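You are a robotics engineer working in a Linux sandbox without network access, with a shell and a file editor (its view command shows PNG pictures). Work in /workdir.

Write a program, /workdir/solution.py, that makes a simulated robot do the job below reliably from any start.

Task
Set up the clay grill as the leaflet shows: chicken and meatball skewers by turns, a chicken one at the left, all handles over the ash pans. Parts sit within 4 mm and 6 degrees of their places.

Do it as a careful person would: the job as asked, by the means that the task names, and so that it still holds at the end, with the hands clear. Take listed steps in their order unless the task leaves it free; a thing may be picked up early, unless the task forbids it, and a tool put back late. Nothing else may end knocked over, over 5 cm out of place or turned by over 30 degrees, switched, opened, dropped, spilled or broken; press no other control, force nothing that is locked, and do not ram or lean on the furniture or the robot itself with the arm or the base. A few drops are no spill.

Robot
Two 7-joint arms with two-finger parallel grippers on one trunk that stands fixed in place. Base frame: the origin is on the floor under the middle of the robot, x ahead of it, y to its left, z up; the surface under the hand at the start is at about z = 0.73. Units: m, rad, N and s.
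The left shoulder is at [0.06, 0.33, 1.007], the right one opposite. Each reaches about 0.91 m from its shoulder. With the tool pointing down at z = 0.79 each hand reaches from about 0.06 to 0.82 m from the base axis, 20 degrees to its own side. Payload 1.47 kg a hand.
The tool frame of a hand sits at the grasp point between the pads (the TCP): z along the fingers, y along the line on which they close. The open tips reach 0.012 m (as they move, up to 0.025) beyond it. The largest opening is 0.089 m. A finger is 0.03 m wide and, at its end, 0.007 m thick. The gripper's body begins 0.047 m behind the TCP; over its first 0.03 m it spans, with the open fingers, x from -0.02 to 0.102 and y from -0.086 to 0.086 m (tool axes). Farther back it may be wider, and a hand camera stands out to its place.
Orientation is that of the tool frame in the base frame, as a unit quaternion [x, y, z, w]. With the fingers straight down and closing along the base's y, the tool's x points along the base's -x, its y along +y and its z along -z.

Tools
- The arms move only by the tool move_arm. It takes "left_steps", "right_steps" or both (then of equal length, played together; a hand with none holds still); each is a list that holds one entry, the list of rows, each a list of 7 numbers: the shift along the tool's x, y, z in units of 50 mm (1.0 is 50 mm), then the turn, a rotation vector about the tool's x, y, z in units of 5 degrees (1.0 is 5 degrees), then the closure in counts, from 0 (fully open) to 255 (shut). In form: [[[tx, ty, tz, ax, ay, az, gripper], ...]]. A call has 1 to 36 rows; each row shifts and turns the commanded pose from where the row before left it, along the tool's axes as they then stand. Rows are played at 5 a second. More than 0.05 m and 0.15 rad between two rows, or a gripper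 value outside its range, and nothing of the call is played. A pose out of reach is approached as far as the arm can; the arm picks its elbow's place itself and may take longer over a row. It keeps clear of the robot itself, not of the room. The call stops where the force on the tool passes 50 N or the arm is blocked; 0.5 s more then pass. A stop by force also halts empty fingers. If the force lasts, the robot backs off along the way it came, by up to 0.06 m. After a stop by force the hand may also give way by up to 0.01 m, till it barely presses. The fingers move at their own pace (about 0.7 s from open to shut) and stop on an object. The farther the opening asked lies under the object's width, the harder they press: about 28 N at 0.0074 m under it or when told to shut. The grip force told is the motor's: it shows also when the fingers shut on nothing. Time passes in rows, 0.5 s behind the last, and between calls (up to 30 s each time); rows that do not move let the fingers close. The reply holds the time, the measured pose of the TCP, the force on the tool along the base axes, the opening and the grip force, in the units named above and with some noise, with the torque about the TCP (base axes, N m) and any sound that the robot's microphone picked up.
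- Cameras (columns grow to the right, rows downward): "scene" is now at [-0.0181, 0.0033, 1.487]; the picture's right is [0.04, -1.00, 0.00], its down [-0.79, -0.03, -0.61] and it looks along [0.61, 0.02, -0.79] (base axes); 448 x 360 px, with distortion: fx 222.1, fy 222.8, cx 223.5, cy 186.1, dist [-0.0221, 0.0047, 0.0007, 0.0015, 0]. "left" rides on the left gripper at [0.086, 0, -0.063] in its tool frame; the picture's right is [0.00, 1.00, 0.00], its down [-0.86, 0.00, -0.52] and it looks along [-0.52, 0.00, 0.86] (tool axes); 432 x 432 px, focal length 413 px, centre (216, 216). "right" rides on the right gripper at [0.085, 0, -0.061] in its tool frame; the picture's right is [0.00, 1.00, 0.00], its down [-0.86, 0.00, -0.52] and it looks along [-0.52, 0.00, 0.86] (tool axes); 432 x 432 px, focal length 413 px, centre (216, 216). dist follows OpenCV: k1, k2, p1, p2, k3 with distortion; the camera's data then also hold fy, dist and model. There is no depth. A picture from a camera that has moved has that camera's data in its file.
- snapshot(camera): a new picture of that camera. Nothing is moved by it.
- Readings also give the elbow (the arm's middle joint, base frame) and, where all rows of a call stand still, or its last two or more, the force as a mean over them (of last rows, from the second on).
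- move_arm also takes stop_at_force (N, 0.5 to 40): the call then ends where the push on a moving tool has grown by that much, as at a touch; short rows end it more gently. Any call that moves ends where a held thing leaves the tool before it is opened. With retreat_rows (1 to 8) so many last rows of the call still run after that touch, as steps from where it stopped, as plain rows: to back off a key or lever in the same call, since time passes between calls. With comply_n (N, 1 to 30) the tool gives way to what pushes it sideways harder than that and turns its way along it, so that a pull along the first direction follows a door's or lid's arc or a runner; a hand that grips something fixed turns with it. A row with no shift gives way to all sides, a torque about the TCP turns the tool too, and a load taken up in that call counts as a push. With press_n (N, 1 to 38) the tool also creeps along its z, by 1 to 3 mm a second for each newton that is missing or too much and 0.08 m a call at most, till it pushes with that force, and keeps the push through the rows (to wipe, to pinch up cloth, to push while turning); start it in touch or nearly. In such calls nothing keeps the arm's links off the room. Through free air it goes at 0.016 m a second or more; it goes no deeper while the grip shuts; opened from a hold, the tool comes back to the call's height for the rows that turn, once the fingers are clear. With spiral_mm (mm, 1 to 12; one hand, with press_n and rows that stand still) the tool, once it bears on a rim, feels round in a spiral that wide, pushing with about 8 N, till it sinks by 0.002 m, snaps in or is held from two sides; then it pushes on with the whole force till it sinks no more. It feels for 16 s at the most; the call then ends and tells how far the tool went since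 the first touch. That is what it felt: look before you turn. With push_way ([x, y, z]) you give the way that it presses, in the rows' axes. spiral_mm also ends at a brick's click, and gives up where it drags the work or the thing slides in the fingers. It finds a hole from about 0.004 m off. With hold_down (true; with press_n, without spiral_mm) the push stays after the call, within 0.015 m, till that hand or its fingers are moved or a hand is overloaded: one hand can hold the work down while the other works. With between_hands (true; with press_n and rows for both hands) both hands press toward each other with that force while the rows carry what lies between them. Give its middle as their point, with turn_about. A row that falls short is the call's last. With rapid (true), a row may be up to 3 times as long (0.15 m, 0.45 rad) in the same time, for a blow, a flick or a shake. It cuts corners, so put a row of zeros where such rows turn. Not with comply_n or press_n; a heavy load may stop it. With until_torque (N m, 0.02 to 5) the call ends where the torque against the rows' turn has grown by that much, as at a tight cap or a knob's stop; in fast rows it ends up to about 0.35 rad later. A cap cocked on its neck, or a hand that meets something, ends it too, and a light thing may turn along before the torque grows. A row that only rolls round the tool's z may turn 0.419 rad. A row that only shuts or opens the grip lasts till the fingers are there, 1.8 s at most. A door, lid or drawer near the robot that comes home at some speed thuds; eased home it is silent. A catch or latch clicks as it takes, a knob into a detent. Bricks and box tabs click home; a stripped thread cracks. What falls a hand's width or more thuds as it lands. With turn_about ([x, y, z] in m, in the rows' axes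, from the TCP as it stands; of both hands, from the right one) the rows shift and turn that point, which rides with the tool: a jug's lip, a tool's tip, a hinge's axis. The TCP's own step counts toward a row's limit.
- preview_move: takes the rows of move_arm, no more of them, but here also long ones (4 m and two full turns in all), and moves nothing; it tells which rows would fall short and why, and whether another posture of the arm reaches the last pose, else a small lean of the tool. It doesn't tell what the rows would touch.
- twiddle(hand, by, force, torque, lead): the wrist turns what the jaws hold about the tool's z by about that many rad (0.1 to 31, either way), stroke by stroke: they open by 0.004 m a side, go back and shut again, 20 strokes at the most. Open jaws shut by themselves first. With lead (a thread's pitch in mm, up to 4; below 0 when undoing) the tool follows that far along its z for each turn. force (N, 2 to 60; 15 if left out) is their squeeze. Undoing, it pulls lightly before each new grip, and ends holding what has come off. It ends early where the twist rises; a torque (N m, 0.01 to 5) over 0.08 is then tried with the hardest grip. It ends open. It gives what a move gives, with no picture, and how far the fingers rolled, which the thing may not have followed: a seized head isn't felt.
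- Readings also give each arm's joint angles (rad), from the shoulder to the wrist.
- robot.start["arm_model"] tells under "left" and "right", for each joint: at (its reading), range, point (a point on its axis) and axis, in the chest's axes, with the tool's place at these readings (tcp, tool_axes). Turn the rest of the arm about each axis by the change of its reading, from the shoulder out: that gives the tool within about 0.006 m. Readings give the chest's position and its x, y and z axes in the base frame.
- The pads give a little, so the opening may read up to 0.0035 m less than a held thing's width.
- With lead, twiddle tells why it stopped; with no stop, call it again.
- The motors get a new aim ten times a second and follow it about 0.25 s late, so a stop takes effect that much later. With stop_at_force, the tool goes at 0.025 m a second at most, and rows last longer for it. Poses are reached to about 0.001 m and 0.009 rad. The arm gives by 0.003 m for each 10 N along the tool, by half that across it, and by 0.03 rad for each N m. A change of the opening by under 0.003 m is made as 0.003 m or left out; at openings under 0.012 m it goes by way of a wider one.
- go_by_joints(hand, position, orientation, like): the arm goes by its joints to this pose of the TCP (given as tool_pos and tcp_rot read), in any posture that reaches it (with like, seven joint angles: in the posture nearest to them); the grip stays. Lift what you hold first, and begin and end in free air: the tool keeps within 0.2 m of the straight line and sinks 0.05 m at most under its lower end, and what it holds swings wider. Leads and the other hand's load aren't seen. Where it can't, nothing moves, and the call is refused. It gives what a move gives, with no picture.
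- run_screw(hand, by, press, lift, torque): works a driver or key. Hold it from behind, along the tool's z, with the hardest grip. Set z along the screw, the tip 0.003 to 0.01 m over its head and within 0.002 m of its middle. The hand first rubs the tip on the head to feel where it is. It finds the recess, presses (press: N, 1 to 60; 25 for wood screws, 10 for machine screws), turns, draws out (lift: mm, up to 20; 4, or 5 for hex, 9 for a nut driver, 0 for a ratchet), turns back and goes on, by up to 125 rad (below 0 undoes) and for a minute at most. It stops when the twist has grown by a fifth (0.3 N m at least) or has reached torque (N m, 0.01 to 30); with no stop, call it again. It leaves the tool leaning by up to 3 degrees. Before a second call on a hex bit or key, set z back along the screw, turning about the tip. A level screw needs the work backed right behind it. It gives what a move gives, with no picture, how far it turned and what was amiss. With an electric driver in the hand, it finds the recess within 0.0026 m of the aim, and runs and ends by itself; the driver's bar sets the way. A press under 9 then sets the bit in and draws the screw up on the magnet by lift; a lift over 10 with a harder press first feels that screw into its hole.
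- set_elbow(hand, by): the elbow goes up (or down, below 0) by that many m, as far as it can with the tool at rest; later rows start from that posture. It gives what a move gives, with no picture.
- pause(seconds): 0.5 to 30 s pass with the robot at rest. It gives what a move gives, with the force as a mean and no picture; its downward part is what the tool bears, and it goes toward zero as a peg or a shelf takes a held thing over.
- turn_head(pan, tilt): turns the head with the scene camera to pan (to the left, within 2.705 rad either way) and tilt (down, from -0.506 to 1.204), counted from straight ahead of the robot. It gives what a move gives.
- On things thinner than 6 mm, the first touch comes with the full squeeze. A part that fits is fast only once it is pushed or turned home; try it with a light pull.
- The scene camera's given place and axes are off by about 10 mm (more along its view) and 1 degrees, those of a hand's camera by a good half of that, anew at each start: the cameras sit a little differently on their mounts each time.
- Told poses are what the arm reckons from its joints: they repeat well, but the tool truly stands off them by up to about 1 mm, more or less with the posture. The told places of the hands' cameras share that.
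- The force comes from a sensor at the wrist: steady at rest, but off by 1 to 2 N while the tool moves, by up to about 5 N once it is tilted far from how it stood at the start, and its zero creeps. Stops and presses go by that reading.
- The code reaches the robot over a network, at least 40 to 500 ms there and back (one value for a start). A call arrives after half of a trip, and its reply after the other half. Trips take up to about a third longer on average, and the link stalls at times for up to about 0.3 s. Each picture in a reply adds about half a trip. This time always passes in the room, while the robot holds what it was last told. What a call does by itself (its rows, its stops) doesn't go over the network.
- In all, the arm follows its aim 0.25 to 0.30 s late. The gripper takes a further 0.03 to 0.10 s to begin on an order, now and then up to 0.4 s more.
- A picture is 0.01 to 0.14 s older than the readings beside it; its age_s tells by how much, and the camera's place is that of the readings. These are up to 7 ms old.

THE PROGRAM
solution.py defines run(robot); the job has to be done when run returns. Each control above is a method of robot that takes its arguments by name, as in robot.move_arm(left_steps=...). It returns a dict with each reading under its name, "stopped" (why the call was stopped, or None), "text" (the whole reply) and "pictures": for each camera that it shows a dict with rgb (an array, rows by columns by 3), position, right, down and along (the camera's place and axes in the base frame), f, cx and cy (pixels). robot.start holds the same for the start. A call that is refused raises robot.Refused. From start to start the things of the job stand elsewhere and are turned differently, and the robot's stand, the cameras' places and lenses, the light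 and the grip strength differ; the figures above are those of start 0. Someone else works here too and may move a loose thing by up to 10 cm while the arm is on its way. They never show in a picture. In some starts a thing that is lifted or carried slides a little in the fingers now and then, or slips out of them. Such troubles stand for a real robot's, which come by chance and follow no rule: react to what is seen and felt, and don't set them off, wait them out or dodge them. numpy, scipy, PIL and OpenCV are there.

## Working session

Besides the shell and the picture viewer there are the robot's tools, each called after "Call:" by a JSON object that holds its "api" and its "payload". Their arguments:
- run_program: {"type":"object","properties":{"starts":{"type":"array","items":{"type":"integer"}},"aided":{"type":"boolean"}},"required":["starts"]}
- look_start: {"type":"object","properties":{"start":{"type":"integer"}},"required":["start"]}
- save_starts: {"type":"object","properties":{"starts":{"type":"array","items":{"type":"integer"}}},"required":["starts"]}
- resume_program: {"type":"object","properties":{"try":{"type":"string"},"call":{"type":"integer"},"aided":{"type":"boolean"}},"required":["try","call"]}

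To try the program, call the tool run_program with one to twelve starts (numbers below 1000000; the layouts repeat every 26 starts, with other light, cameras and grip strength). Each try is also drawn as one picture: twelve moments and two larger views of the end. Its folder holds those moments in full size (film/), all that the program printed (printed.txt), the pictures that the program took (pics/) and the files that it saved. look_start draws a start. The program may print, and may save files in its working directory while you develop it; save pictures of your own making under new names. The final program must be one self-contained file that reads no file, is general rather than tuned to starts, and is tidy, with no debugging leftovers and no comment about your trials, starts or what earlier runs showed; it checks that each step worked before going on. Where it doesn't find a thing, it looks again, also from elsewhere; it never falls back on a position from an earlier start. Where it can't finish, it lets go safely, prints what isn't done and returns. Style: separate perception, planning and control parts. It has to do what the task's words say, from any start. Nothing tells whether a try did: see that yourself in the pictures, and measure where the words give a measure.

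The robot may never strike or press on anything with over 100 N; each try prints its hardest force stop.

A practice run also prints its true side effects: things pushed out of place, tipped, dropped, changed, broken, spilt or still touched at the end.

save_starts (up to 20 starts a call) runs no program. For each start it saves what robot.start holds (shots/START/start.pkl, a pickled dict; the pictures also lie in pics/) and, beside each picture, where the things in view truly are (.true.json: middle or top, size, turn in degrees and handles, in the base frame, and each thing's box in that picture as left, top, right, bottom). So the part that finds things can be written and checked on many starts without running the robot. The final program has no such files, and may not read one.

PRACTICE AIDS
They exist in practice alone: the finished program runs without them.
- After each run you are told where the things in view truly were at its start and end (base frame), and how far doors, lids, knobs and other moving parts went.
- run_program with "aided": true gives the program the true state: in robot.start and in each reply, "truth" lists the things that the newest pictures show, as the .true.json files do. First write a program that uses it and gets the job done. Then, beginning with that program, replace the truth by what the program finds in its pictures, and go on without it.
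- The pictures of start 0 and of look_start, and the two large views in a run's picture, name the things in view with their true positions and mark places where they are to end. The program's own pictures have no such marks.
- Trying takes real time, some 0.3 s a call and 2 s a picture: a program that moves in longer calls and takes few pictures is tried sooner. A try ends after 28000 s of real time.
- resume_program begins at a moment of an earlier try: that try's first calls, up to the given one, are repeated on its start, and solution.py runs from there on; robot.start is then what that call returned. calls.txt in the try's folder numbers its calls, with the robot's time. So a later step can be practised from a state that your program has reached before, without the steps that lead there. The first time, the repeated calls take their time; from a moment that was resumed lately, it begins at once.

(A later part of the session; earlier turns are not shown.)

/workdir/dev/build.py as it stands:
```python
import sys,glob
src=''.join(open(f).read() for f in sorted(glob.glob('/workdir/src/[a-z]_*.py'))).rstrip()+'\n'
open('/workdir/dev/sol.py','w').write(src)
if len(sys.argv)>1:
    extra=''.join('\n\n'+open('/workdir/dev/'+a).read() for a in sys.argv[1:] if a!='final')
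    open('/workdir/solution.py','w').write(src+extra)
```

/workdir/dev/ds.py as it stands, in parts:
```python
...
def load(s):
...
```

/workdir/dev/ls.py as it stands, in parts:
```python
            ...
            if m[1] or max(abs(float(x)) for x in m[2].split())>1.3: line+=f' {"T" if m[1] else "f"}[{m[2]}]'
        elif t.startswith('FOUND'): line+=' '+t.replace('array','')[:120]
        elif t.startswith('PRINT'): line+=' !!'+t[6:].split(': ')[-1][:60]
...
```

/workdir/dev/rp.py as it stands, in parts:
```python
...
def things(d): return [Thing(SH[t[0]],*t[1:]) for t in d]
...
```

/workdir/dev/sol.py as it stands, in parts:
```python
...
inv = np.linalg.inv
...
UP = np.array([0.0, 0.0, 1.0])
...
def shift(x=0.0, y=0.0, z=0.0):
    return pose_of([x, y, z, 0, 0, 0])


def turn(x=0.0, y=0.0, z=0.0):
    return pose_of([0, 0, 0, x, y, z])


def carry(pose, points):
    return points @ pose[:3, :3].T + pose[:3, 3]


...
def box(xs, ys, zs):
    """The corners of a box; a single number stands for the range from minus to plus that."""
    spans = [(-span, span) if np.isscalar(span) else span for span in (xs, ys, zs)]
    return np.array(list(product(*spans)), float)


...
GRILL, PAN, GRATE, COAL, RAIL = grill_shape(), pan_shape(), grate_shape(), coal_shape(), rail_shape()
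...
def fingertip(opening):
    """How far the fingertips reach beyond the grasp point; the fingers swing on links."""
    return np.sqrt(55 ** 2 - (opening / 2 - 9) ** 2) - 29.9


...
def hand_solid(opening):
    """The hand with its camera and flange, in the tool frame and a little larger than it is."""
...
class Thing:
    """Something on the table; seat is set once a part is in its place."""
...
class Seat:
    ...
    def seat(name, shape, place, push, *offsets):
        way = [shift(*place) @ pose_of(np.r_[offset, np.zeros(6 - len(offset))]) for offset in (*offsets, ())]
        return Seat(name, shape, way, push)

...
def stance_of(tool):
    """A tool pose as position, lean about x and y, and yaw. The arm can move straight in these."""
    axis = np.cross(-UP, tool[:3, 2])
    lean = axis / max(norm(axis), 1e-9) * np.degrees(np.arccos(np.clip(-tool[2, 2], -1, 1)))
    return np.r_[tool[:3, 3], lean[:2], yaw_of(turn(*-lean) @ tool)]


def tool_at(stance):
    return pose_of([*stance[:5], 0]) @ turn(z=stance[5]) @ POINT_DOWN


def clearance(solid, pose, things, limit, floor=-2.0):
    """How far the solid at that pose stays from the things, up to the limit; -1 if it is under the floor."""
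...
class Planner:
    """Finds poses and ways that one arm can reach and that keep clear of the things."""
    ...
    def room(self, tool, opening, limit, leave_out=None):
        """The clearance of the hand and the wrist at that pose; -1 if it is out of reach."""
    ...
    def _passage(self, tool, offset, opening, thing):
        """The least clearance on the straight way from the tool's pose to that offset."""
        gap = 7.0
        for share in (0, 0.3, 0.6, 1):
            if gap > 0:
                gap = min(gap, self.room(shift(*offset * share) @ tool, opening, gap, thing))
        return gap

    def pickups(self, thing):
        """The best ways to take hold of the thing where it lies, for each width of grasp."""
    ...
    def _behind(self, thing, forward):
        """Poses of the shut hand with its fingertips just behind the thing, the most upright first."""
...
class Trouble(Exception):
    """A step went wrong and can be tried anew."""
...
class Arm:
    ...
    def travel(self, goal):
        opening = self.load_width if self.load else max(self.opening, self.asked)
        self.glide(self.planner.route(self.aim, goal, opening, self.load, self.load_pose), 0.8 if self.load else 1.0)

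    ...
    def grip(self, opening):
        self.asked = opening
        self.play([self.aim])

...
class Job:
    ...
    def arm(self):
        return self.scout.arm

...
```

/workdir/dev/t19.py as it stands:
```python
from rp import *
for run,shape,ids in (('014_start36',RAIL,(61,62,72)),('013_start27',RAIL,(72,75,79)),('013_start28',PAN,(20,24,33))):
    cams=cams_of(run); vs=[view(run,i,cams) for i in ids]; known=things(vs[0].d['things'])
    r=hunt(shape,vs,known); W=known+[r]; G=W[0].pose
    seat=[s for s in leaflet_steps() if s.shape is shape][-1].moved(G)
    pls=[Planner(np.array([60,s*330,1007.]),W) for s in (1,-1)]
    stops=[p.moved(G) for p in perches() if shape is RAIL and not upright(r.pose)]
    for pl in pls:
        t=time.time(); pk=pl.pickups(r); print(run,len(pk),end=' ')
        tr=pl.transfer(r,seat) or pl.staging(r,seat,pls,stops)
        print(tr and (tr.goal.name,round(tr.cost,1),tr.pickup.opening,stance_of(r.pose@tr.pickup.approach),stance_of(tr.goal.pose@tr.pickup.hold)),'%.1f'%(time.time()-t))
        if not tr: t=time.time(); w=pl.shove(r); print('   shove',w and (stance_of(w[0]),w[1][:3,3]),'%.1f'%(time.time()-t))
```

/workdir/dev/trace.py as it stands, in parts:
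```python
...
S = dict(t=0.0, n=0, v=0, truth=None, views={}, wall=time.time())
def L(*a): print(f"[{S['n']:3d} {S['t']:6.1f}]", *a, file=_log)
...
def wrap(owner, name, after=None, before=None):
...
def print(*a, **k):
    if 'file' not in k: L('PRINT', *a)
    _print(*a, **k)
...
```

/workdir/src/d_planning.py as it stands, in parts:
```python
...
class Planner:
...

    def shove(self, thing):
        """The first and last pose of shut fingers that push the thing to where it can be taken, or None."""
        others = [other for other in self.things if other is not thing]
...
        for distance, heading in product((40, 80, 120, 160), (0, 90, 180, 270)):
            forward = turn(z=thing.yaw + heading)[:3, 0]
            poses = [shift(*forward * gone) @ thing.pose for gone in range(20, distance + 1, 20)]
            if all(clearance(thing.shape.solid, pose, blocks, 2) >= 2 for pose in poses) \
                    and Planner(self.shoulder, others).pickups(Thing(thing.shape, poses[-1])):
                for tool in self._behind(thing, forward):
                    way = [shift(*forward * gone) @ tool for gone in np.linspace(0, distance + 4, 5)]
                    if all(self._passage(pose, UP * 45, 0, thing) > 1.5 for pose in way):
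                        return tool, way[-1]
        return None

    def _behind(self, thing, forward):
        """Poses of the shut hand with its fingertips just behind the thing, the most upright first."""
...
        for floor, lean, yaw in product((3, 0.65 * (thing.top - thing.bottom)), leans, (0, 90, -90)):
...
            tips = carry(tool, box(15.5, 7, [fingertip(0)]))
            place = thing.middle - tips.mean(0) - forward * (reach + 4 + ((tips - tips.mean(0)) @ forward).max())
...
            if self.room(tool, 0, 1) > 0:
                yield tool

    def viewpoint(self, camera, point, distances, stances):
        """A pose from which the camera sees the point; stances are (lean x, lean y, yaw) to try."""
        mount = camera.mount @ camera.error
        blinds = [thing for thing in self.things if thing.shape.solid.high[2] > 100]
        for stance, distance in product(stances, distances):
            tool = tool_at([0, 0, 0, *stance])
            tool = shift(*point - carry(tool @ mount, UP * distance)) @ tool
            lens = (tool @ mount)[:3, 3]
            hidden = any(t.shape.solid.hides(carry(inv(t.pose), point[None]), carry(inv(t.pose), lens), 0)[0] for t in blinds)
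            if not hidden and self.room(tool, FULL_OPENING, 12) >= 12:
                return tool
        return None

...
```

```bash
cd /workdir/dev; cat > t20.py <<'E'
from rp import *
W=things(pickle.load(open('w27.pkl','rb'))); r=W[-1]; others=W[:-1]
pl=Planner(np.array([60,330,1007.]),W)
blocks=[o for o in others if o.top>r.bottom+1]
for distance,heading in product((40,80,120,160),(0,90,180,270)):
    forward=turn(z=r.yaw+heading)[:3,0]
    poses=[shift(*forward*g)@r.pose for g in range(20,distance+1,20)]
    cl=min(clearance(r.shape.solid,p,blocks,2) for p in poses)
    if cl>=2:
        n=len(Planner(pl.shoulder,others).pickups(Thing(r.shape,poses[-1])))
        b=list(pl._behind(r,forward)) if n else []
        print(distance,heading,cl,n,len(b),[stance_of(t) for t in b[:2]], [[round(pl._passage(shift(*forward*g)@t,UP*45,0,r),1) for g in (0,10,40)] for t in b[:3]])
E
python3 t20.py
```

```text
40 90 2 0 0 [] []
40 180 2 24 0 [] []
40 270 2 0 0 [] []
80 90 2 0 0 [] []
80 180 2 20 0 [] []
80 270 2 16 73 [array([506.49, 135.86, 761.73,  -0.  , -30.  ,  -9.25]), array([507.82, 144.04, 758.22,  -0.  , -30.  ,  80.75])] [[np.float64(0.5), np.float64(-2.9), np.float64(-2.1)], [np.float64(7.0), np.float64(-2.2), np.float64(-5.2)], [np.float64(7.0), np.float64(-2.2), np.float64(-5.2)]]
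120 180 2 20 0 [] []
120 270 2 18 73 [array([506.49, 135.86, 761.73,  -0.  , -30.  ,  -9.25]), array([507.82, 144.04, 758.22,  -0.  , -30.  ,  80.75])] [[np.float64(0.5), np.float64(-2.9), np.float64(-2.1)], [np.float64(7.0), np.float64(-2.2), np.float64(-5.2)], [np.float64(7.0), np.float64(-2.2), np.float64(-5.2)]]
160 180 2 20 0 [] []
160 270 2 22 73 [array([506.49, 135.86, 761.73,  -0.  , -30.  ,  -9.25]), array([507.82, 144.04, 758.22,  -0.  , -30.  ,  80.75])] [[np.float64(0.5), np.float64(-2.9), np.float64(-2.1)], [np.float64(7.0), np.float64(-2.2), np.float64(-5.2)], [np.float64(7.0), np.float64(-2.2), np.float64(-5.2)]]
```

```bash
cd /workdir/dev; cat > t20.py <<'E'
from rp import *
W=things(pickle.load(open('w27.pkl','rb'))); thing=r=W[-1]; others=W[:-1]
pl=Planner(np.array([60,330,1007.]),W)
forward=turn(z=r.yaw+180)[:3,0]; side=np.cross(UP,forward)
reach = ((thing.middle - thing.corners) @ forward).max()
for off in (0,25,-25):
  for floor,lean,yaw in product((3,8),[(0,-17),(0,-30),(0,-45)],(0,90,-90)):
    tool = tool_at([0, 0, 0, *lean, thing.yaw + yaw])
    tips = carry(tool, box(15.5, 7, [fingertip(0)]))
    place = thing.middle+side*off - tips.mean(0) - forward * (reach + 4 + ((tips - tips.mean(0)) @ forward).max())
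    tool = shift(*place[:2], thing.bottom + floor - tips[:, 2].min()) @ tool
    if yaw==90: print(off,floor,lean,yaw,round(pl.room(tool,0,3),1),round(pl._passage(tool,UP*45,0,r),1),[(t.shape.name,round(float(clearance(hand_solid(0),tool,[t],7,-10)),1)) for t in W if clearance(hand_solid(0),tool,[t],3,-10)<3])
E
python3 t20.py
```

```text
0 3 (0, -17) 90 -11.0 -11.0 [('grill', -11.0), ('ash pan', -7.5), ('skewer rail', -3.1)]
0 3 (0, -30) 90 -7.0 -7.0 [('ash pan', -7.0), ('skewer rail', -3.7)]
0 3 (0, -45) 90 -3.2 -5.1 [('ash pan', 0.5), ('skewer rail', -3.2)]
0 8 (0, -17) 90 -11.0 -11.0 [('grill', -11.0), ('ash pan', -5.5), ('skewer rail', 1.9)]
0 8 (0, -30) 90 -4.2 -4.2 [('ash pan', -4.2), ('skewer rail', -0.1)]
0 8 (0, -45) 90 -3.0 -3.0 [('ash pan', -3.0), ('skewer rail', -2.1)]
25 3 (0, -17) 90 -10.8 -10.8 [('grill', -10.8), ('ash pan', -2.5), ('skewer rail', -3.0)]
25 3 (0, -30) 90 -3.7 -2.4 [('ash pan', 0.6), ('skewer rail', -3.7)]
25 3 (0, -45) 90 -3.4 -1.3 [('skewer rail', -3.4)]
25 8 (0, -17) 90 -10.8 -10.8 [('grill', -10.8), ('ash pan', -2.5), ('skewer rail', 2.0)]
25 8 (0, -30) 90 -1.6 -1.6 [('ash pan', -1.6), ('skewer rail', -0.0)]
25 8 (0, -45) 90 -2.1 -2.5 [('skewer rail', -2.1)]
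-25 3 (0, -17) 90 -16.8 -16.8 [('grill', -16.8), ('ash pan', -0.5), ('skewer rail', -2.6)]
-25 3 (0, -30) 90 -3.1 0.3 [('grill', 1.5), ('skewer rail', -3.1)]
-25 3 (0, -45) 90 -3.7 2.6 [('skewer rail', -3.7)]
-25 8 (0, -17) 90 -13.4 -13.4 [('grill', -13.4), ('ash pan', 0.0), ('skewer rail', 1.8)]
-25 8 (0, -30) 90 -0.3 0.3 [('grill', 1.5), ('skewer rail', -0.3)]
-25 8 (0, -45) 90 -1.5 3.6 [('skewer rail', -1.5)]
```

```bash
cd /workdir; python3 - <<'E'
p='src/d_planning.py'; s=open(p).read()
a=s.index('    def _behind('); b=s.index('    def viewpoint(')
s=s[:a]+'''    def _behind(self, thing, forward):
        """Poses of the shut hand with its fingertips just behind the thing, the most central and upright first."""
        aside, height = np.cross(UP, forward), thing.top - thing.bottom
        reach, half_width = (((thing.middle - thing.corners) @ way).max() for way in (forward, aside))
        leans = sorted(product((0, 8, -8, 17, -17, 30, -30, 45, -45), repeat=2), key=norm)
        for share, floor, lean, yaw in product((0, 0.2, -0.2), (3, 0.65 * height), leans, (0, 90, -90)):
            tool = tool_at([0, 0, 0, *lean, thing.yaw + yaw])
            hand = carry(tool, hand_solid(0).frame_points)
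            tip = carry(tool, UP * fingertip(0))
            front = ((hand[hand[:, 2] < hand[:, 2].min() + height - floor] - tip) @ forward).max()
            place = thing.middle - tip - forward * (reach + 4 + front) + aside * share * half_width
            tool = shift(*place[:2], thing.bottom + floor - hand[:, 2].min()) @ tool
            if self.room(tool, 0, 1) > 0:
                yield tool

'''+s[b:]
open(p,'w').write(s)
E
cd dev; python3 build.py; python3 t19.py | sed -n 3,6p; cat t16.py | head -30
```

```text
013_start27 0 None 0.2
   shove (array([484.75,  37.76, 772.51, -45.  , -45.  ,  80.75]), array([471.26, -45.14, 772.51])) 3.0
013_start27 0 None 0.2
   shove (array([484.75,  37.76, 772.51, -45.  , -45.  ,  80.75]), array([471.26, -45.14, 772.51])) 2.8
from rp import *
import sys
F=pickle.load(open('/tmp/fails1.pkl','rb'))
for name,W in F:
    T=things(W); sh=COAL if 'coal' in name else CHICKEN if 'chick' in name else MEATBALLS
    p=[t for t in T if t.shape is sh and not t.seat][0]; t0=time.time()
    for s in (1,-1):
        r=Planner(np.array([60,330*s,1007.]),T).shove(p)
        if r: break
    print(name,step_of(inv(T[0].pose)@p.pose)[[0,1,5]].round(),s,r and (stance_of(r[0]).round(),(r[1]-r[0])[:2,3].round()),round(time.time()-t0,1))
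```

```bash
cd /workdir; python3 - <<'E'
p='src/d_planning.py'; s=open(p).read()
s=s.replace('''        leans = sorted(product((0, 8, -8, 17, -17, 30, -30, 45, -45), repeat=2), key=norm)
''','''        leans = sorted(product((0, 8, -8, 17, -17, 30, -30), repeat=2), key=norm) + [(0, -42), (42, 0), (-42, 0)]
''')
open(p,'w').write(s)
E
cd dev; python3 build.py; python3 t19.py | sed -n 3,6p; cat > t20.py <<'E'
from rp import *
W=things(pickle.load(open('w27.pkl','rb'))); thing=r=W[-1]; others=W[:-1]
pl=Planner(np.array([60,330,1007.]),W)
forward=turn(z=r.yaw+180)[:3,0]
aside, height = np.cross(UP, forward), thing.top - thing.bottom
reach, half_width = (((thing.middle - thing.corners) @ way).max() for way in (forward, aside))
for share, floor, lean, yaw in product((0, 0.2, -0.2), (3, 0.65 * height), [(0,-30),(0,-42),(17,-30),(-17,-30)], (90,)):
    tool = tool_at([0, 0, 0, *lean, thing.yaw + yaw])
    hand = carry(tool, hand_solid(0).frame_points)
    tip = carry(tool, UP * fingertip(0))
    front = ((hand[hand[:, 2] < hand[:, 2].min() + height - floor] - tip) @ forward).max()
    place = thing.middle - tip - forward * (reach + 4 + front) + aside * share * half_width
    tool = shift(*place[:2], thing.bottom + floor - hand[:, 2].min()) @ tool
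    print(share,round(floor),lean,round(front),round(pl.room(tool,0,3),1),round(pl._passage(tool,UP*45,0,r),1),[(t.shape.name,round(float(clearance(hand_solid(0),tool,[t],7,-10)),1)) for t in W if clearance(hand_solid(0),tool,[t],3,-10)<3])
E
python3 t20.py
```

```text
013_start27 0 None 0.1
   shove None 7.2
013_start27 0 None 0.1
   shove None 5.7
0 3 (0, -30) 19 -8.4 -8.4 [('grill', -8.4), ('ash pan', -6.4), ('skewer rail', 2.6)]
0 3 (0, -42) 22 -7.5 -7.5 [('grill', -7.5), ('ash pan', -7.2), ('skewer rail', 2.1)]
0 3 (17, -30) 17 -7.9 -7.9 [('grill', -7.9), ('ash pan', -6.1), ('skewer rail', 2.7)]
0 3 (-17, -30) 19 -8.4 -8.4 [('grill', -8.4), ('ash pan', -6.8), ('skewer rail', 2.4)]
0 9 (0, -30) 7 -3.0 -3.0 [('ash pan', -3.0), ('skewer rail', 0.8)]
0 9 (0, -42) 17 -2.7 -2.7 [('grill', -2.7), ('ash pan', -5.2), ('skewer rail', 2.6)]
0 9 (17, -30) 7 -5.5 -5.5 [('grill', 1.1), ('ash pan', -5.5), ('skewer rail', 2.6)]
0 9 (-17, -30) 8 -4.4 -4.4 [('grill', 2.5), ('ash pan', -4.4), ('skewer rail', 0.8)]
0.2 3 (0, -30) 19 -5.6 -5.6 [('grill', -5.6), ('ash pan', 1.2), ('skewer rail', 2.7)]
0.2 3 (0, -42) 22 -4.7 -4.7 [('grill', -4.7), ('ash pan', 2.0), ('skewer rail', 2.2)]
0.2 3 (17, -30) 17 -5.2 -5.2 [('grill', -5.2), ('ash pan', 1.0), ('skewer rail', 2.7)]
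0.2 3 (-17, -30) 19 -5.7 -5.7 [('grill', -5.7), ('ash pan', -7.7)]
0.2 9 (0, -30) 7 0.6 -0.5 [('ash pan', 0.6), ('skewer rail', 0.9)]
0.2 9 (0, -42) 17 0.1 -1.2 [('grill', 0.1), ('ash pan', 1.6), ('skewer rail', 2.8)]
0.2 9 (17, -30) 7 2.7 -1.0 [('skewer rail', 2.7)]
0.2 9 (-17, -30) 8 -3.0 -3.0 [('ash pan', -3.0), ('skewer rail', 1.8)]
-0.2 3 (0, -30) 19 -11.0 -11.0 [('grill', -11.0), ('ash pan', -1.1)]
-0.2 3 (0, -42) 22 -10.2 -10.2 [('grill', -10.2), ('ash pan', -1.2)]
-0.2 3 (17, -30) 17 -10.7 -10.7 [('grill', -10.7), ('ash pan', -5.3), ('skewer rail', 2.7)]
-0.2 3 (-17, -30) 19 -10.9 -10.9 [('grill', -10.9), ('ash pan', -2.8), ('ash pan', -2.5), ('skewer rail', 2.4)]
-0.2 9 (0, -30) 7 0.6 -0.9 [('grill', 0.6), ('skewer rail', 1.4)]
-0.2 9 (0, -42) 17 -4.9 -4.9 [('grill', -4.9), ('ash pan', -1.2)]
-0.2 9 (17, -30) 7 -1.7 -1.7 [('grill', -1.7), ('ash pan', -4.5), ('skewer rail', 2.4)]
-0.2 9 (-17, -30) 8 -0.3 -0.3 [('grill', -0.3), ('ash pan', 2.6), ('skewer rail', 0.7)]
```

```bash
cd /workdir; python3 - <<'E'
p='src/d_planning.py'; s=open(p).read()
a=s.index('    def shove('); b=s.index('    def _behind(')
s=s[:a]+'''    def shove(self, thing):
        """The first and last pose of shut fingers that push the thing to where it can be taken, or None."""
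        ways = [turn(z=thing.yaw + heading)[:3, 0] for heading in (0, 90, 180, 270)]
        for distance, forward in sorted(((self._way_to_open(thing, way), way) for way in ways), key=lambda pair: pair[0]):
            for tool in self._behind(thing, forward) if distance < np.inf else ():
                poses = [shift(*forward * gone) @ tool for gone in np.linspace(0, distance + 4, 5)]
                if all(self._passage(pose, UP * 45, 0, thing) > 1.5 for pose in poses):
                    return tool, poses[-1]
        return None

    def _way_to_open(self, thing, forward):
        """How far the thing has to slide that way before it can be taken."""
        others = [other for other in self.things if other is not thing]
        blocks = [other for other in others if other.top > thing.bottom + 1]
        for gone in range(20, 180, 20):
            pose = shift(*forward * gone) @ thing.pose
            if clearance(thing.shape.solid, pose, blocks, 2) < 2:
                break
            if gone % 40 == 0 and Planner(self.shoulder, others).pickups(Thing(thing.shape, pose)):
                return gone
        return np.inf

'''+s[b:]
s=s.replace('''        for share, floor, lean, yaw in product((0, 0.2, -0.2), (3, 0.65 * height), leans, (0, 90, -90)):
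''','''        shares = (0, 0.2, -0.2, 0.5, -0.5, 0.8, -0.8)
        for share, floor, lean, yaw in product(shares, (3, 0.65 * height), leans, (0, 90, -90)):
''')
open(p,'w').write(s)
E
cd dev; python3 build.py; python3 t19.py | sed -n 3,6p; ls /tmp/fails1.pkl && python3 t16.py
```

```text
013_start27 0 None 0.2
   shove (array([502.13, -99.22, 761.65,  30.  , -30.  ,  80.75]), array([458.7 , -92.15, 761.65])) 1.2
013_start27 0 None 0.1
   shove (array([502.13, -99.22, 761.65,  30.  , -30.  ,  80.75]), array([458.7 , -92.15, 761.65])) 1.2
/tmp/fails1.pkl
charcoal stick 6 [122.  92.  -3.] 1 (array([749., 110., 774.,  -8.,   0.,  -3.]), array([ 3., 44.])) 4.5
meatball skewer in notch 6 [  35. -176.   -5.] -1 (array([ 742., -116.,  767.,    8.,    0.,  -90.]), array([-44.,  -0.])) 2.0
charcoal stick 6 [122. -85.  22.] -1 None 4.1
meatball skewer in notch 6 [  32. -181.   -3.] -1 (array([ 759., -128.,  767.,   17.,   -0.,    6.]), array([-44.,  -4.])) 1.8
charcoal stick 6 [ 122. -131.   -5.] -1 None 4.2
meatball skewer in notch 6 [  41. -190.   -6.] -1 (array([ 776., -151.,  768.,    8.,   -8.,  -95.]), array([-44.,   4.])) 1.5
meatball skewer in notch 6 [  62. -208.   -6.] 1 (array([ 621., -124.,  779.,   17.,  -30.,  -95.]), array([ -4., -44.])) 0.9
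meatball skewer in notch 6 [  79. -201.   -5.] -1 (array([ 688., -108.,  767.,   30.,    8.,    0.]), array([  0., -44.])) 1.4
chicken skewer in notch 5 [ 30. 181.   6.] 1 (array([705., 206., 780., -42.,   0., -87.]), array([-2., 44.])) 1.8
charcoal stick 6 [114. 112.  -2.] 1 (array([741., 131., 773.,  -0.,   0.,  -7.]), array([ 6., 44.])) 3.6
meatball skewer in notch 6 [  35. -181.   -6.] -1 (array([ 771., -142.,  768.,    8.,   -8.,  -95.]), array([-44.,   4.])) 1.6
```

```bash
cd /workdir/dev; cat >> trace.py <<'E'
def _hunt(r, shape, views, known):
    L('  HUNT', shape.name, [v.id for v in views], f"{S['dt']:.0f}s", r and (r.middle, f'yaw {r.yaw:.0f} up', r.pose[2, :3] * 10, f'bottom {r.bottom:.1f}'))
    pickle.dump(dict(shape=shape.name, ids=[v.id for v in views], known=[(t.shape.name, t.pose) for t in known], pose=r and r.pose), open(f'hunt{views[0].id:03d}.pkl', 'wb'))
wrap(globals(), 'hunt', _hunt)
E
sed -i "s/        elif t.startswith('FOUND'): line+=' '+t.replace('array','')\[:120\]/        elif t.startswith('FOUND'): line+=' '+re.sub(r\"array|[()']\",'',t)[:100]\n        elif t.startswith('HUNT'): line+=' '+re.sub(r\"array|[()']\",'',t)[:130]/" ls.py
cat > x5.py <<'E'
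# ---- practice-only fault injection: tip the rails over
CUR = dict(seat=None, done=set())
wrap(Job, 'install', before=lambda job, seat: CUR.update(seat=seat.name))
_steps = leaflet_steps
def leaflet_steps(): return [s for s in _steps() if s.shape is RAIL]
def _p(r, job, *a):
    if r and CUR['seat'] not in CUR['done']:
        CUR['done'].add(CUR['seat']); arm = job.arm
        p = arm.aim @ arm.load_pose
        for dx, sg in product((0, -40), (1, -1)):
            t = shift(dx, 0, 25) @ p @ turn(y=sg * 50) @ inv(arm.load_pose)
            if arm.planner.room(t, 30, 8, arm.load) > 5 and t[0, 2] > 0: break
        arm.travel(t)
        arm.load.pose, arm.load = arm.pose @ arm.load_pose, None
        arm.grip(arm.opening + 14); arm.grip(0)
        raise Trouble('dropped on purpose')
wrap(Job, 'pick', _p)
E
python3 build.py trace.py x5.py
```

```text
(no output)
```

Call:
{"api": "run_program", "payload": {"starts": [52,53,54,55], "aided": true}}

```text
start 52: the program ran to its end; ended at 659 s after 371 calls; force stops 0; side effects: none; picture: runs/015_start52/film.png
truly, at the start (base frame, m): clay grill middle [0.624, 0.066, 0.787], turned -92.0 degrees; ash pan middle [0.572, 0.505, 0.742], turned -111.0 degrees; fire grate middle [0.763, 0.501, 0.74], turned -97.0 degrees; charcoal stick middle [0.754, 0.285, 0.744], turned -94.0 degrees; charcoal stick middle [0.782, 0.4, 0.744], turned -93.0 degrees; skewer rail middle [0.419, 0.172, 0.741], turned -107.0 degrees; ash pan middle [0.568, -0.422, 0.742], turned -95.0 degrees; fire grate middle [0.786, -0.372, 0.74], turned -77.0 degrees; charcoal stick middle [0.757, -0.062, 0.744], turned -54.0 degrees; charcoal stick middle [0.754, -0.199, 0.744], turned -63.0 degrees; charcoal stick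 middle [0.888, -0.213, 0.744], turned -105.0 degrees; skewer rail middle [0.478, -0.121, 0.741], turned -91.0 degrees; chicken skewer middle [0.614, 0.376, 0.748], turned -90.0 degrees; meatball skewer middle [0.605, -0.152, 0.748], turned -85.0 degrees; chicken skewer middle [0.614, 0.322, 0.748], turned -90.0 degrees; meatball skewer middle [0.61, -0.206, 0.748], turned -85.0 degrees
truly, at the end (base frame, m): clay grill middle [0.624, 0.066, 0.787], turned -92.0 degrees; ash pan middle [0.572, 0.505, 0.742], turned -111.0 degrees; fire grate middle [0.763, 0.501, 0.74], turned -97.0 degrees; charcoal stick middle [0.76, 0.21, 0.744], turned -108.0 degrees; charcoal stick middle [0.754, 0.285, 0.744], turned -94.0 degrees; charcoal stick middle [0.782, 0.4, 0.744], turned -93.0 degrees; skewer rail middle [0.578, 0.068, 0.846], turned 88.0 degrees; ash pan middle [0.568, -0.422, 0.742], turned -95.0 degrees; fire grate middle [0.786, -0.372, 0.74], turned -77.0 degrees; charcoal stick middle [0.757, -0.062, 0.744], turned -54.0 degrees; charcoal stick middle [0.754, -0.199, 0.744], turned -63.0 degrees; charcoal stick middle [0.888, -0.213, 0.744], turned -105.0 degrees; skewer rail middle [0.671, 0.064, 0.846], turned -92.0 degrees; chicken skewer middle [0.614, 0.376, 0.748], turned -90.0 degrees; meatball skewer middle [0.605, -0.152, 0.748], turned -85.0 degrees; chicken skewer middle [0.614, 0.322, 0.748], turned -90.0 degrees
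rear rail: dropped on purpose
rear rail: it does not go in
front rail: dropped on purpose
front rail: it does not go in
front rail: it is not where it was
The grill is set up.
sim 659s calls 371 views 87 wall 1016s

start 53: the program ran to its end; ended at 275 s after 134 calls; force stops 0; side effects: none; picture: runs/015_start53/film.png
truly, at the start (base frame, m): clay grill middle [0.609, 0.04, 0.787], turned -94.0 degrees; ash pan middle [0.487, 0.495, 0.742], turned -99.0 degrees; fire grate middle [0.768, 0.505, 0.74], turned -67.0 degrees; charcoal stick middle [0.77, 0.313, 0.744], turned -99.0 degrees; charcoal stick middle [0.775, 0.371, 0.744], turned -84.0 degrees; skewer rail middle [0.382, 0.138, 0.741], turned -102.0 degrees; ash pan middle [0.503, -0.394, 0.742], turned -80.0 degrees; fire grate middle [0.808, -0.374, 0.74], turned -68.0 degrees; charcoal stick middle [0.765, -0.084, 0.744], turned -104.0 degrees; charcoal stick middle [0.842, -0.187, 0.744], turned -113.0 degrees; charcoal stick middle [0.767, -0.238, 0.744], turned -95.0 degrees; skewer rail middle [0.47, -0.009, 0.741], turned -99.0 degrees; chicken skewer middle [0.615, 0.379, 0.748], turned -87.0 degrees; meatball skewer middle [0.62, -0.168, 0.748], turned -86.0 degrees; chicken skewer middle [0.617, 0.326, 0.748], turned -87.0 degrees; meatball skewer middle [0.624, -0.222, 0.748], turned -86.0 degrees
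truly, at the end (base frame, m): clay grill middle [0.609, 0.04, 0.787], turned -94.0 degrees; ash pan middle [0.487, 0.495, 0.742], turned -99.0 degrees; fire grate middle [0.768, 0.505, 0.74], turned -67.0 degrees; charcoal stick middle [0.755, 0.183, 0.744], turned -86.0 degrees; charcoal stick middle [0.77, 0.313, 0.744], turned -99.0 degrees; charcoal stick middle [0.775, 0.371, 0.744], turned -84.0 degrees; skewer rail middle [0.655, 0.038, 0.846], turned -94.0 degrees; ash pan middle [0.503, -0.394, 0.742], turned -80.0 degrees; fire grate middle [0.808, -0.374, 0.74], turned -68.0 degrees; charcoal stick middle [0.765, -0.084, 0.744], turned -104.0 degrees; charcoal stick middle [0.842, -0.187, 0.744], turned -113.0 degrees; charcoal stick middle [0.767, -0.238, 0.744], turned -95.0 degrees; skewer rail middle [0.563, 0.044, 0.846], turned -94.0 degrees; chicken skewer middle [0.615, 0.379, 0.748], turned -87.0 degrees; meatball skewer middle [0.62, -0.168, 0.748], turned -86.0 degrees; chicken skewer middle [0.617, 0.326, 0.748], turned -87.0 degrees
rear rail: dropped on purpose
front rail: dropped on purpose
The grill is set up.
sim 275s calls 134 views 32 wall 391s

start 54: the program ran to its end; ended at 384 s after 186 calls; force stops 0; side effects: none; picture: runs/015_start54/film.png
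truly, at the start (base frame, m): clay grill middle [0.638, 0.052, 0.787], turned -86.0 degrees; ash pan middle [0.477, 0.508, 0.742], turned -67.0 degrees; fire grate middle [0.828, 0.503, 0.74], turned -94.0 degrees; charcoal stick middle [0.757, 0.25, 0.744], turned -86.0 degrees; charcoal stick middle [0.76, 0.303, 0.744], turned -90.0 degrees; charcoal stick middle [0.797, 0.372, 0.744], turned -78.0 degrees; skewer rail middle [0.41, 0.109, 0.741], turned -82.0 degrees; ash pan middle [0.561, -0.425, 0.742], turned -103.0 degrees; fire grate middle [0.747, -0.401, 0.74], turned -98.0 degrees; charcoal stick middle [0.765, -0.147, 0.744], turned -94.0 degrees; charcoal stick middle [0.756, -0.207, 0.744], turned -85.0 degrees; charcoal stick middle [0.848, -0.231, 0.744], turned -98.0 degrees; skewer rail middle [0.482, -0.16, 0.741], turned -85.0 degrees; chicken skewer middle [0.602, 0.369, 0.748], turned -93.0 degrees; meatball skewer middle [0.609, -0.168, 0.748], turned -83.0 degrees; chicken skewer middle [0.6, 0.315, 0.748], turned -93.0 degrees
truly, at the end (base frame, m): clay grill middle [0.638, 0.052, 0.787], turned -86.0 degrees; ash pan middle [0.477, 0.508, 0.742], turned -67.0 degrees; fire grate middle [0.828, 0.503, 0.74], turned -94.0 degrees; charcoal stick middle [0.757, 0.25, 0.744], turned -86.0 degrees; charcoal stick middle [0.76, 0.303, 0.744], turned -90.0 degrees; charcoal stick middle [0.797, 0.372, 0.744], turned -78.0 degrees; skewer rail middle [0.592, 0.049, 0.846], turned 94.0 degrees; ash pan middle [0.561, -0.425, 0.742], turned -103.0 degrees; fire grate middle [0.747, -0.401, 0.74], turned -98.0 degrees; charcoal stick middle [0.765, -0.147, 0.744], turned -94.0 degrees; charcoal stick middle [0.756, -0.207, 0.744], turned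 -85.0 degrees; charcoal stick middle [0.848, -0.231, 0.744], turned -98.0 degrees; skewer rail middle [0.684, 0.055, 0.846], turned 94.0 degrees; chicken skewer middle [0.602, 0.369, 0.748], turned -93.0 degrees; meatball skewer middle [0.609, -0.168, 0.748], turned -83.0 degrees; chicken skewer middle [0.6, 0.315, 0.748], turned -93.0 degrees
rear rail: dropped on purpose
front rail: dropped on purpose
The grill is set up.
sim 384s calls 186 views 40 wall 583s

start 55: the program ran to its end; ended at 344 s after 202 calls; force stops 0; side effects: none; picture: runs/015_start55/film.png
truly, at the start (base frame, m): clay grill middle [0.622, 0.061, 0.787], turned -88.0 degrees; ash pan middle [0.622, 0.51, 0.742], turned -125.0 degrees; fire grate middle [0.883, 0.414, 0.74], turned -72.0 degrees; charcoal stick middle [0.761, 0.23, 0.744], turned -97.0 degrees; charcoal stick middle [0.738, 0.289, 0.744], turned -94.0 degrees; charcoal stick middle [0.756, 0.382, 0.744], turned -106.0 degrees; skewer rail middle [0.417, 0.188, 0.741], turned -94.0 degrees; ash pan middle [0.595, -0.424, 0.742], turned -83.0 degrees; fire grate middle [0.892, -0.255, 0.74], turned -70.0 degrees; charcoal stick middle [0.756, -0.073, 0.744], turned -117.0 degrees; charcoal stick middle [0.76, -0.176, 0.744], turned -100.0 degrees; charcoal stick middle [0.756, -0.318, 0.744], turned -63.0 degrees; skewer rail middle [0.432, -0.123, 0.741], turned -70.0 degrees; chicken skewer middle [0.608, 0.376, 0.748], turned -94.0 degrees; meatball skewer middle [0.607, -0.163, 0.748], turned -93.0 degrees; chicken skewer middle [0.605, 0.322, 0.748], turned -94.0 degrees
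truly, at the end (base frame, m): clay grill middle [0.622, 0.061, 0.787], turned -88.0 degrees; ash pan middle [0.622, 0.51, 0.742], turned -125.0 degrees; fire grate middle [0.883, 0.414, 0.74], turned -72.0 degrees; charcoal stick middle [0.761, 0.23, 0.744], turned -97.0 degrees; charcoal stick middle [0.738, 0.289, 0.744], turned -94.0 degrees; charcoal stick middle [0.756, 0.382, 0.744], turned -106.0 degrees; skewer rail middle [0.576, 0.06, 0.846], turned -88.0 degrees; ash pan middle [0.595, -0.424, 0.742], turned -83.0 degrees; fire grate middle [0.892, -0.255, 0.74], turned -70.0 degrees; charcoal stick middle [0.756, -0.073, 0.744], turned -117.0 degrees; charcoal stick middle [0.76, -0.176, 0.744], turned -100.0 degrees; charcoal stick middle [0.756, -0.318, 0.744], turned -63.0 degrees; skewer rail middle [0.668, 0.063, 0.846], turned -88.0 degrees; chicken skewer middle [0.608, 0.376, 0.748], turned -94.0 degrees; meatball skewer middle [0.607, -0.163, 0.748], turned -93.0 degrees; chicken skewer middle [0.605, 0.322, 0.748], turned -94.0 degrees
rear rail: dropped on purpose
front rail: dropped on purpose
The grill is set up.
sim 344s calls 202 views 47 wall 518s
```

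```bash
cd /workdir; python3 dev/ls.py 015_start52 015_start53 015_start54 015_start55 | sed 's/FOUND[^|]*dropped \[[^]]*\]/F/g' | cut -c1-1900
```

```text
== 015_start52

#53 rear rail G:92 F | l d c2.0 w12 v19:94 !!dropped on purpose G:91 HUNT skewer rail [21, 22, 23] 8s [446.5, -121.7, 736.5], yaw -2 up, [10, 0, -0.2], bottom 730.1 F | l s c1.3 w22 v24:95 v25:97 G:68 | l d c2.4 w12 v26:98 v27:97 G:91 f[-74.5 92.8 36.4] v28:95 G:91 f[-73.6 91.8 44.4] v29:95 G:94 f[-71.3 86.9 44.9] !!it does not go in f[-4.6 4.8 2.0] G:92 HUNT skewer rail [31, 32, 33] 8s [386.9, 423.8, 741.7], yaw -2 up, [0.8, 0, 10], bottom 729.7 F | l d c2.3 w12 v42:96(-1.1 0.1 0.5 0.5 4.2 0) | l d c2.3 w12 v43:93 v44:96 G:89 f[0.2 0.8 2.1] G:85 v45:97
#191 front rail G:91 F | r d c1.6 w12 v48:96 !!dropped on purpose G:91 HUNT skewer rail [50, 51, 52] 7s [389.8, 180.5, 736.2], yaw -17 up, [10, 0, 0.3], bottom 729.8 F | l s c1.7 w22 v53:87 v54:97 G:72 | l d c2.3 w12 v55:96 v56:100 G:92 f[-4.5 32.0 27.4] v57:97 G:86 f[-4.4 22.0 29.4] v58:99 G:94 f[-5.2 17.0 29.9] !!it does not go in f[-0.2 0.2 2.1] G:91 HUNT skewer rail [60, 61, 62] 8s [450.7, 119.7, 741.7], yaw -2 up, [0.8, 0, 10], bottom 730 F | r d c1.7 w12 v71:0 !!it is not where it was G:91 HUNT skewer rail [73, 74, 75] 7s [508.3, 156.9, 741.1], yaw -2 up, [1.0, 0, 10], bottom 729.0 F | l d c4.9 w12 v84:90(-1.7 0.3 0.9 -0.1 4.5 -0.1) | l d c4.9 w12 v85:91 v86:85(-1.7 -0.2 0.9 0 0.2 0.1) G:84 f[0.2 0 1.9] G:84 v87:97 !!The grill is set up.
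== 015_start53

#54 rear rail G:92 F | l d c2.3 w12 v19:94 !!dropped on purpose G:89 F | l d c2.3 w12 v22:94 v23:96 G:89 f[0 0.7 1.5] G:82 v24:97
#93 front rail G:89 F | l d c3.4 w12 v27:84 !!dropped on purpose G:87 F | l d c3.0 w12 v30:90 v31:97 G:93 f[0.4 0.6 1.4] G:82 v32:95 !!The grill is set up.
== 015_start54

#53 rear rail G:88 F | l d c1.8 w12 v19:86(-1.9 -1.1 0 0 0 -0.1) !!dropped on purpose G:88 HUNT skewer rail [21, 22, 23] 7s [471.4, -161.6, 737.3], yaw 4 up, [10, 0, -0.5], bottom 730.5 F | r s c1.4 w22 v24:94(-1.0 0.4 0.2 0 1.7 -0.2) v25:95 G:53w.50(1.9 0.8 0 0 0 0.1) T[0.1 0.6 1.5] | l d c2.1 w12 v26:97 v27:91 G:85(-0.5 1.8 0 0 0 0) G:82 v28:93
#121 front rail G:88 F | l d c1.9 w12 v31:98 !!dropped on purpose G:89 HUNT skewer rail [33, 34, 35] 8s [385.0, 105.1, 735.5], yaw 7 up, [10, 0, -0.2], bottom 729.1 F | l s c1.5 w22 v36:99 v37:95 G:60 | l d c2.1 w12 v38:95 v39:91 G:81 f[0 0 2.1] G:83 v40:96 !!The grill is set up.
== 015_start55

#71 rear rail G:94 F | l d c1.7 w12 v25:99 !!dropped on purpose G:93 HUNT skewer rail [27, 28, 29] 8s [446.9, -118.7, 735.1], yaw 20 up, [-10, 0, 0.9], bottom 728.2 F | r s c2.2 w22 v30:88 v31:88 G:74 | l d c2.2 w12 v32:97 v33:96 G:91 G:87 v34:97
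#134 front rail G:93 F | l d c2.2 w12 v37:96 !!dropped on purpose G:93 HUNT skewer rail [39, 40, 41] 8s [431.5, 185.3, 734.6], yaw -5 up, [-9.9, 0, 1.5], bottom 727.0 F | r s c1.7 w22 v42:81(-0.6 -0.1 -0.2 -0.2 2.5 0.3) | r s c1.7 w22 v43:83 v44:89 G:65 | l d c2.2 w12 v45:97(1.0 1.6 0.8 -0.2 0.7 0.2) v46:95 G:92 G:87 v47:96 !!The grill is set up.
```

View /workdir/runs/015_start52/film.png

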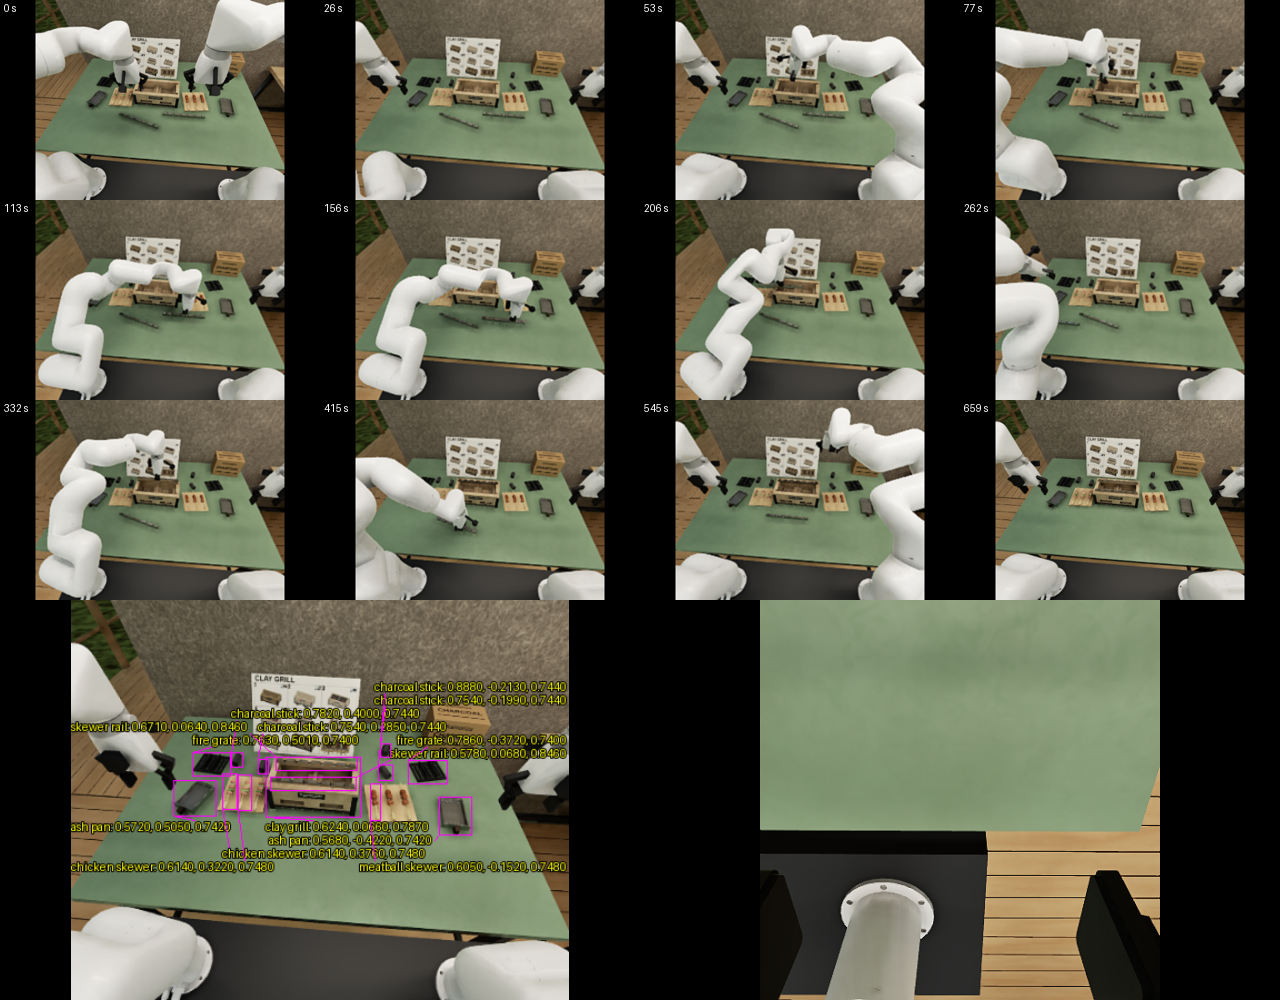

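```bash
cd /workdir; grep -h "  view" runs/015_start52/log.txt | sed -n '24,30p;53,59p;70,72p' | cut -c1-150; echo; for s in 54 55; do grep -h "  view" runs/015_start$s/log.txt | awk '$0 ~ /-(8[5-9]|9[0-5])\.[0-9] +-?(8|9)[0-9]\.[0-9]\]/ {print; getline; print}' | cut -c1-150; done; grep -n -A14 "view 26 " runs/015_start52/log.txt | cut -c1-260 | tail -8; python3 - <<'E'
import pickle
s=pickle.load(open('/workdir/shots/0/start.pkl','rb'))
print(s['arm_model']['left']['range'])
E
```

```text
[ 84  156.7]   view 24 l [444.5 -164.2 803.2 -0.0 -1.3 -92.4] aimerr [0.1 0.2 0.0] J 0.17 1.09 1.14 1.46 -1.04 1.24 -0.17
[ 94  179.9]   view 25 l [476.4 244.0 865.5 -3.8 -90.2 87.9] aimerr [0.0 0.1 -0.0] J 1.29 1.28 -0.70 2.76 0.73 -1.60 2.58
[102  197.1]   view 26 l [567.6 195.5 910.8 0.1 0.1 -92.5] aimerr [0.1 -0.0 0.0] J 0.71 1.04 -1.13 1.07 -2.25 -1.49 1.31
[109  206.2]   view 27 l [593.5 163.8 909.0 -0.9 -0.1 -92.0] aimerr [-6.1 8.0 0.7] J 0.47 1.23 -1.11 0.48 -2.11 -1.67 1.57
[115  212.7]   view 28 l [595.4 156.7 915.3 -1.1 -1.5 -92.3] aimerr [-6.0 7.5 1.2] J 0.47 1.21 -1.02 0.48 -2.20 -1.64 1.60
[121  219.2]   view 29 l [597.3 155.3 918.6 -1.5 -2.2 -92.0] aimerr [-5.8 7.4 1.4] J 0.44 1.19 -0.87 0.43 -2.33 -1.62 1.65
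[132  240.4]   view 30 l [502.9 66.2 1042.2 -2.1 -47.8 -2.2] aimerr [0.0 0.1 -0.1] J 1.91 0.99 -1.95 1.95 -2.02 -0.85 2.84
[225  411.8]   view 53 l [377.0 138.2 803.2 0.3 1.6 -107.1] aimerr [-0.1 -0.0 0.1] J 1.03 0.00 -0.49 2.58 0.01 0.59 -1.34
[235  434.7]   view 54 l [475.5 243.5 866.8 -3.7 -89.8 87.6] aimerr [-0.0 0.0 0.1] J 1.24 1.23 -0.67 2.76 0.71 -1.64 2.51
[243  451.8]   view 55 l [566.0 196.1 910.5 0.1 -0.6 -92.0] aimerr [-0.0 -0.0 0.0] J 0.72 1.01 -1.12 1.11 -2.27 -1.46 1.31
[250  461.1]   view 56 l [574.4 111.2 904.4 -0.3 -0.0 -92.4] aimerr [-0.3 3.5 0.4] J 0.55 1.24 -1.04 0.43 -2.18 -1.66 1.71
[256  467.3]   view 57 l [574.0 97.2 904.2 -1.1 -1.1 -92.1] aimerr [-0.4 2.4 0.2] J 0.62 1.24 -1.16 0.52 -2.07 -1.64 1.68
[262  473.2]   view 58 l [573.8 88.4 904.2 -2.1 -1.5 -92.1] aimerr [-0.4 1.7 0.3] J 0.60 1.26 -1.22 0.46 -1.98 -1.66 1.70
[273  491.7]   view 59 l [502.1 65.6 1043.2 -2.2 -48.0 -2.4] aimerr [-0.0 -0.0 0.1] J 1.88 1.08 -2.00 1.97 -1.92 -0.93 2.78
[308  549.7]   view 70 r [464.3 -122.8 1042.4 -0.0 -31.2 -0.2] aimerr [0.1 0.0 -0.0] J 1.02 -0.44 -0.39 2.38 -0.67 0.81 1.01
[311  557.3]   view 71 r [447.5 119.3 813.4 -0.4 -4.6 88.4] aimerr [-0.1 -0.1 0.0] J 1.05 0.57 -0.20 1.75 0.06 0.79 -0.70
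[314  563.1]   view 72 r [502.4 76.3 1032.8 -2.4 -47.9 -2.7] aimerr [0.0 -0.1 -0.1] J 1.78 0.18 -0.92 1.96 -0.84 0.71 1.51

[ 98  205.1]   view 25 r [473.7 210.4 865.0 4.8 -89.9 93.1] aimerr [0.1 0.1 -0.0] J 1.19 0.84 0.06 1.69 -1.92 1.38 0.98
[107  225.7]   view 26 l [569.6 174.2 911.7 -0.0 0.0 -86.0] aimerr [0.0 0.0 0.1] J 0.47 0.26 -0.19 1.88 0.06 1.00 -1.24
[162  332.7]   view 37 l [472.5 211.2 865.7 5.6 -89.6 93.4] aimerr [0.0 0.0 0.0] J 1.44 1.15 -0.61 2.72 0.95 -1.38 2.37
[170  350.9]   view 38 l [566.5 172.1 910.6 -0.1 -0.3 -86.2] aimerr [-0.0 -0.1 0.1] J 2.44 -0.53 -1.97 1.87 -0.55 1.11 -0.82
[111  188.6]   view 31 r [458.8 229.8 866.1 2.4 -90.0 91.6] aimerr [-0.0 -0.0 0.0] J 1.78 1.04 -0.70 1.59 -1.40 0.97 0.95
[120  206.8]   view 32 l [554.6 185.3 910.3 -0.3 -0.0 -88.5] aimerr [-0.1 0.0 -0.0] J 0.48 0.21 -0.21 1.96 0.06 0.98 -1.30
[177  300.1]   view 44 r [459.0 229.5 865.5 2.3 -89.9 91.3] aimerr [0.0 -0.0 0.0] J 1.73 1.01 -0.62 1.59 -1.45 1.02 0.96
[186  318.4]   view 45 l [555.1 185.9 909.8 -0.2 0.4 -88.7] aimerr [-0.1 -0.0 -0.0] J 0.49 0.21 -0.22 1.95 0.06 0.99 -1.31
131-[106  203.7]   PUT [670.2 63.3 835.3 0.0 0.0 177.6]
132-[107  205.0]     mv l n=8  p=[593.3 164.0 908.5] F=[0.3, 0.7, -1.8] M=[-0.08, 0.03, -0.01] w=11.9/27.6  left hand out of reach, approached as far as the arm can: row 3 (row 3: joint 6 at its end (1 is at the shoulder); short by 0.015 m and 0.0 rad)
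133-[109  206.2]   view 27 l [593.5 163.8 909.0 -0.9 -0.1 -92.0] aimerr [-6.1 8.0 0.7] J 0.47 1.23 -1.11 0.48 -2.11 -1.67 1.57
134-[109  206.2]   fit skewer rail v27 match=0.97/0.93/75 step=[0.0 0.1 -0.1 -0.0 0.2 0.1] at=[593.4 163.5 871.8 -0.1 1.3 177.8]
135-[109  206.2]   fit grill v27 match=0.91/0.83/192 step=[-0.4 0.7 0.0 0.0 0.0 -0.1] at=[623.9 66.0 730.3 0.0 0.0 -2.5]
136-[110  207.6]     mv l n=9  p=[595.4 159.5 911.0] F=[0.3, 0.4, -1.8] M=[-0.07, 0.05, 0.0] w=11.9/27.6  left hand out of reach, approached as far as the arm can: row 2 (row 2: joint 6 at its end (1 is at the shoulder); short by 0.014 m and 0.017 rad)
137-[111  208.7]     mv l n=25 stop10 p=[595.4 156.6 908.2] F=[0.1, 0.0, -1.6] M=[-0.01, 0.01, -0.01] w=11.9/28.1  left hand out of reach, approached as far as the arm can: row 2 (row 2: joint 6 at its end (1 is at the shoulder); short by 0.007 m and 0.0 rad)
138-[111  208.7]       felt  [-74.5 92.8 36.4] [-0.8 -1.1 0.1] F [0.1 0.0 -1.6]
[[-3.05433, 3.05433], [-2.02458, 2.05949], [-3.05433, 3.05433], [-0.05236, 3.15905], [-3.05433, 3.05433], [-1.65806, 3.10669], [-3.05433, 3.05433]]
```

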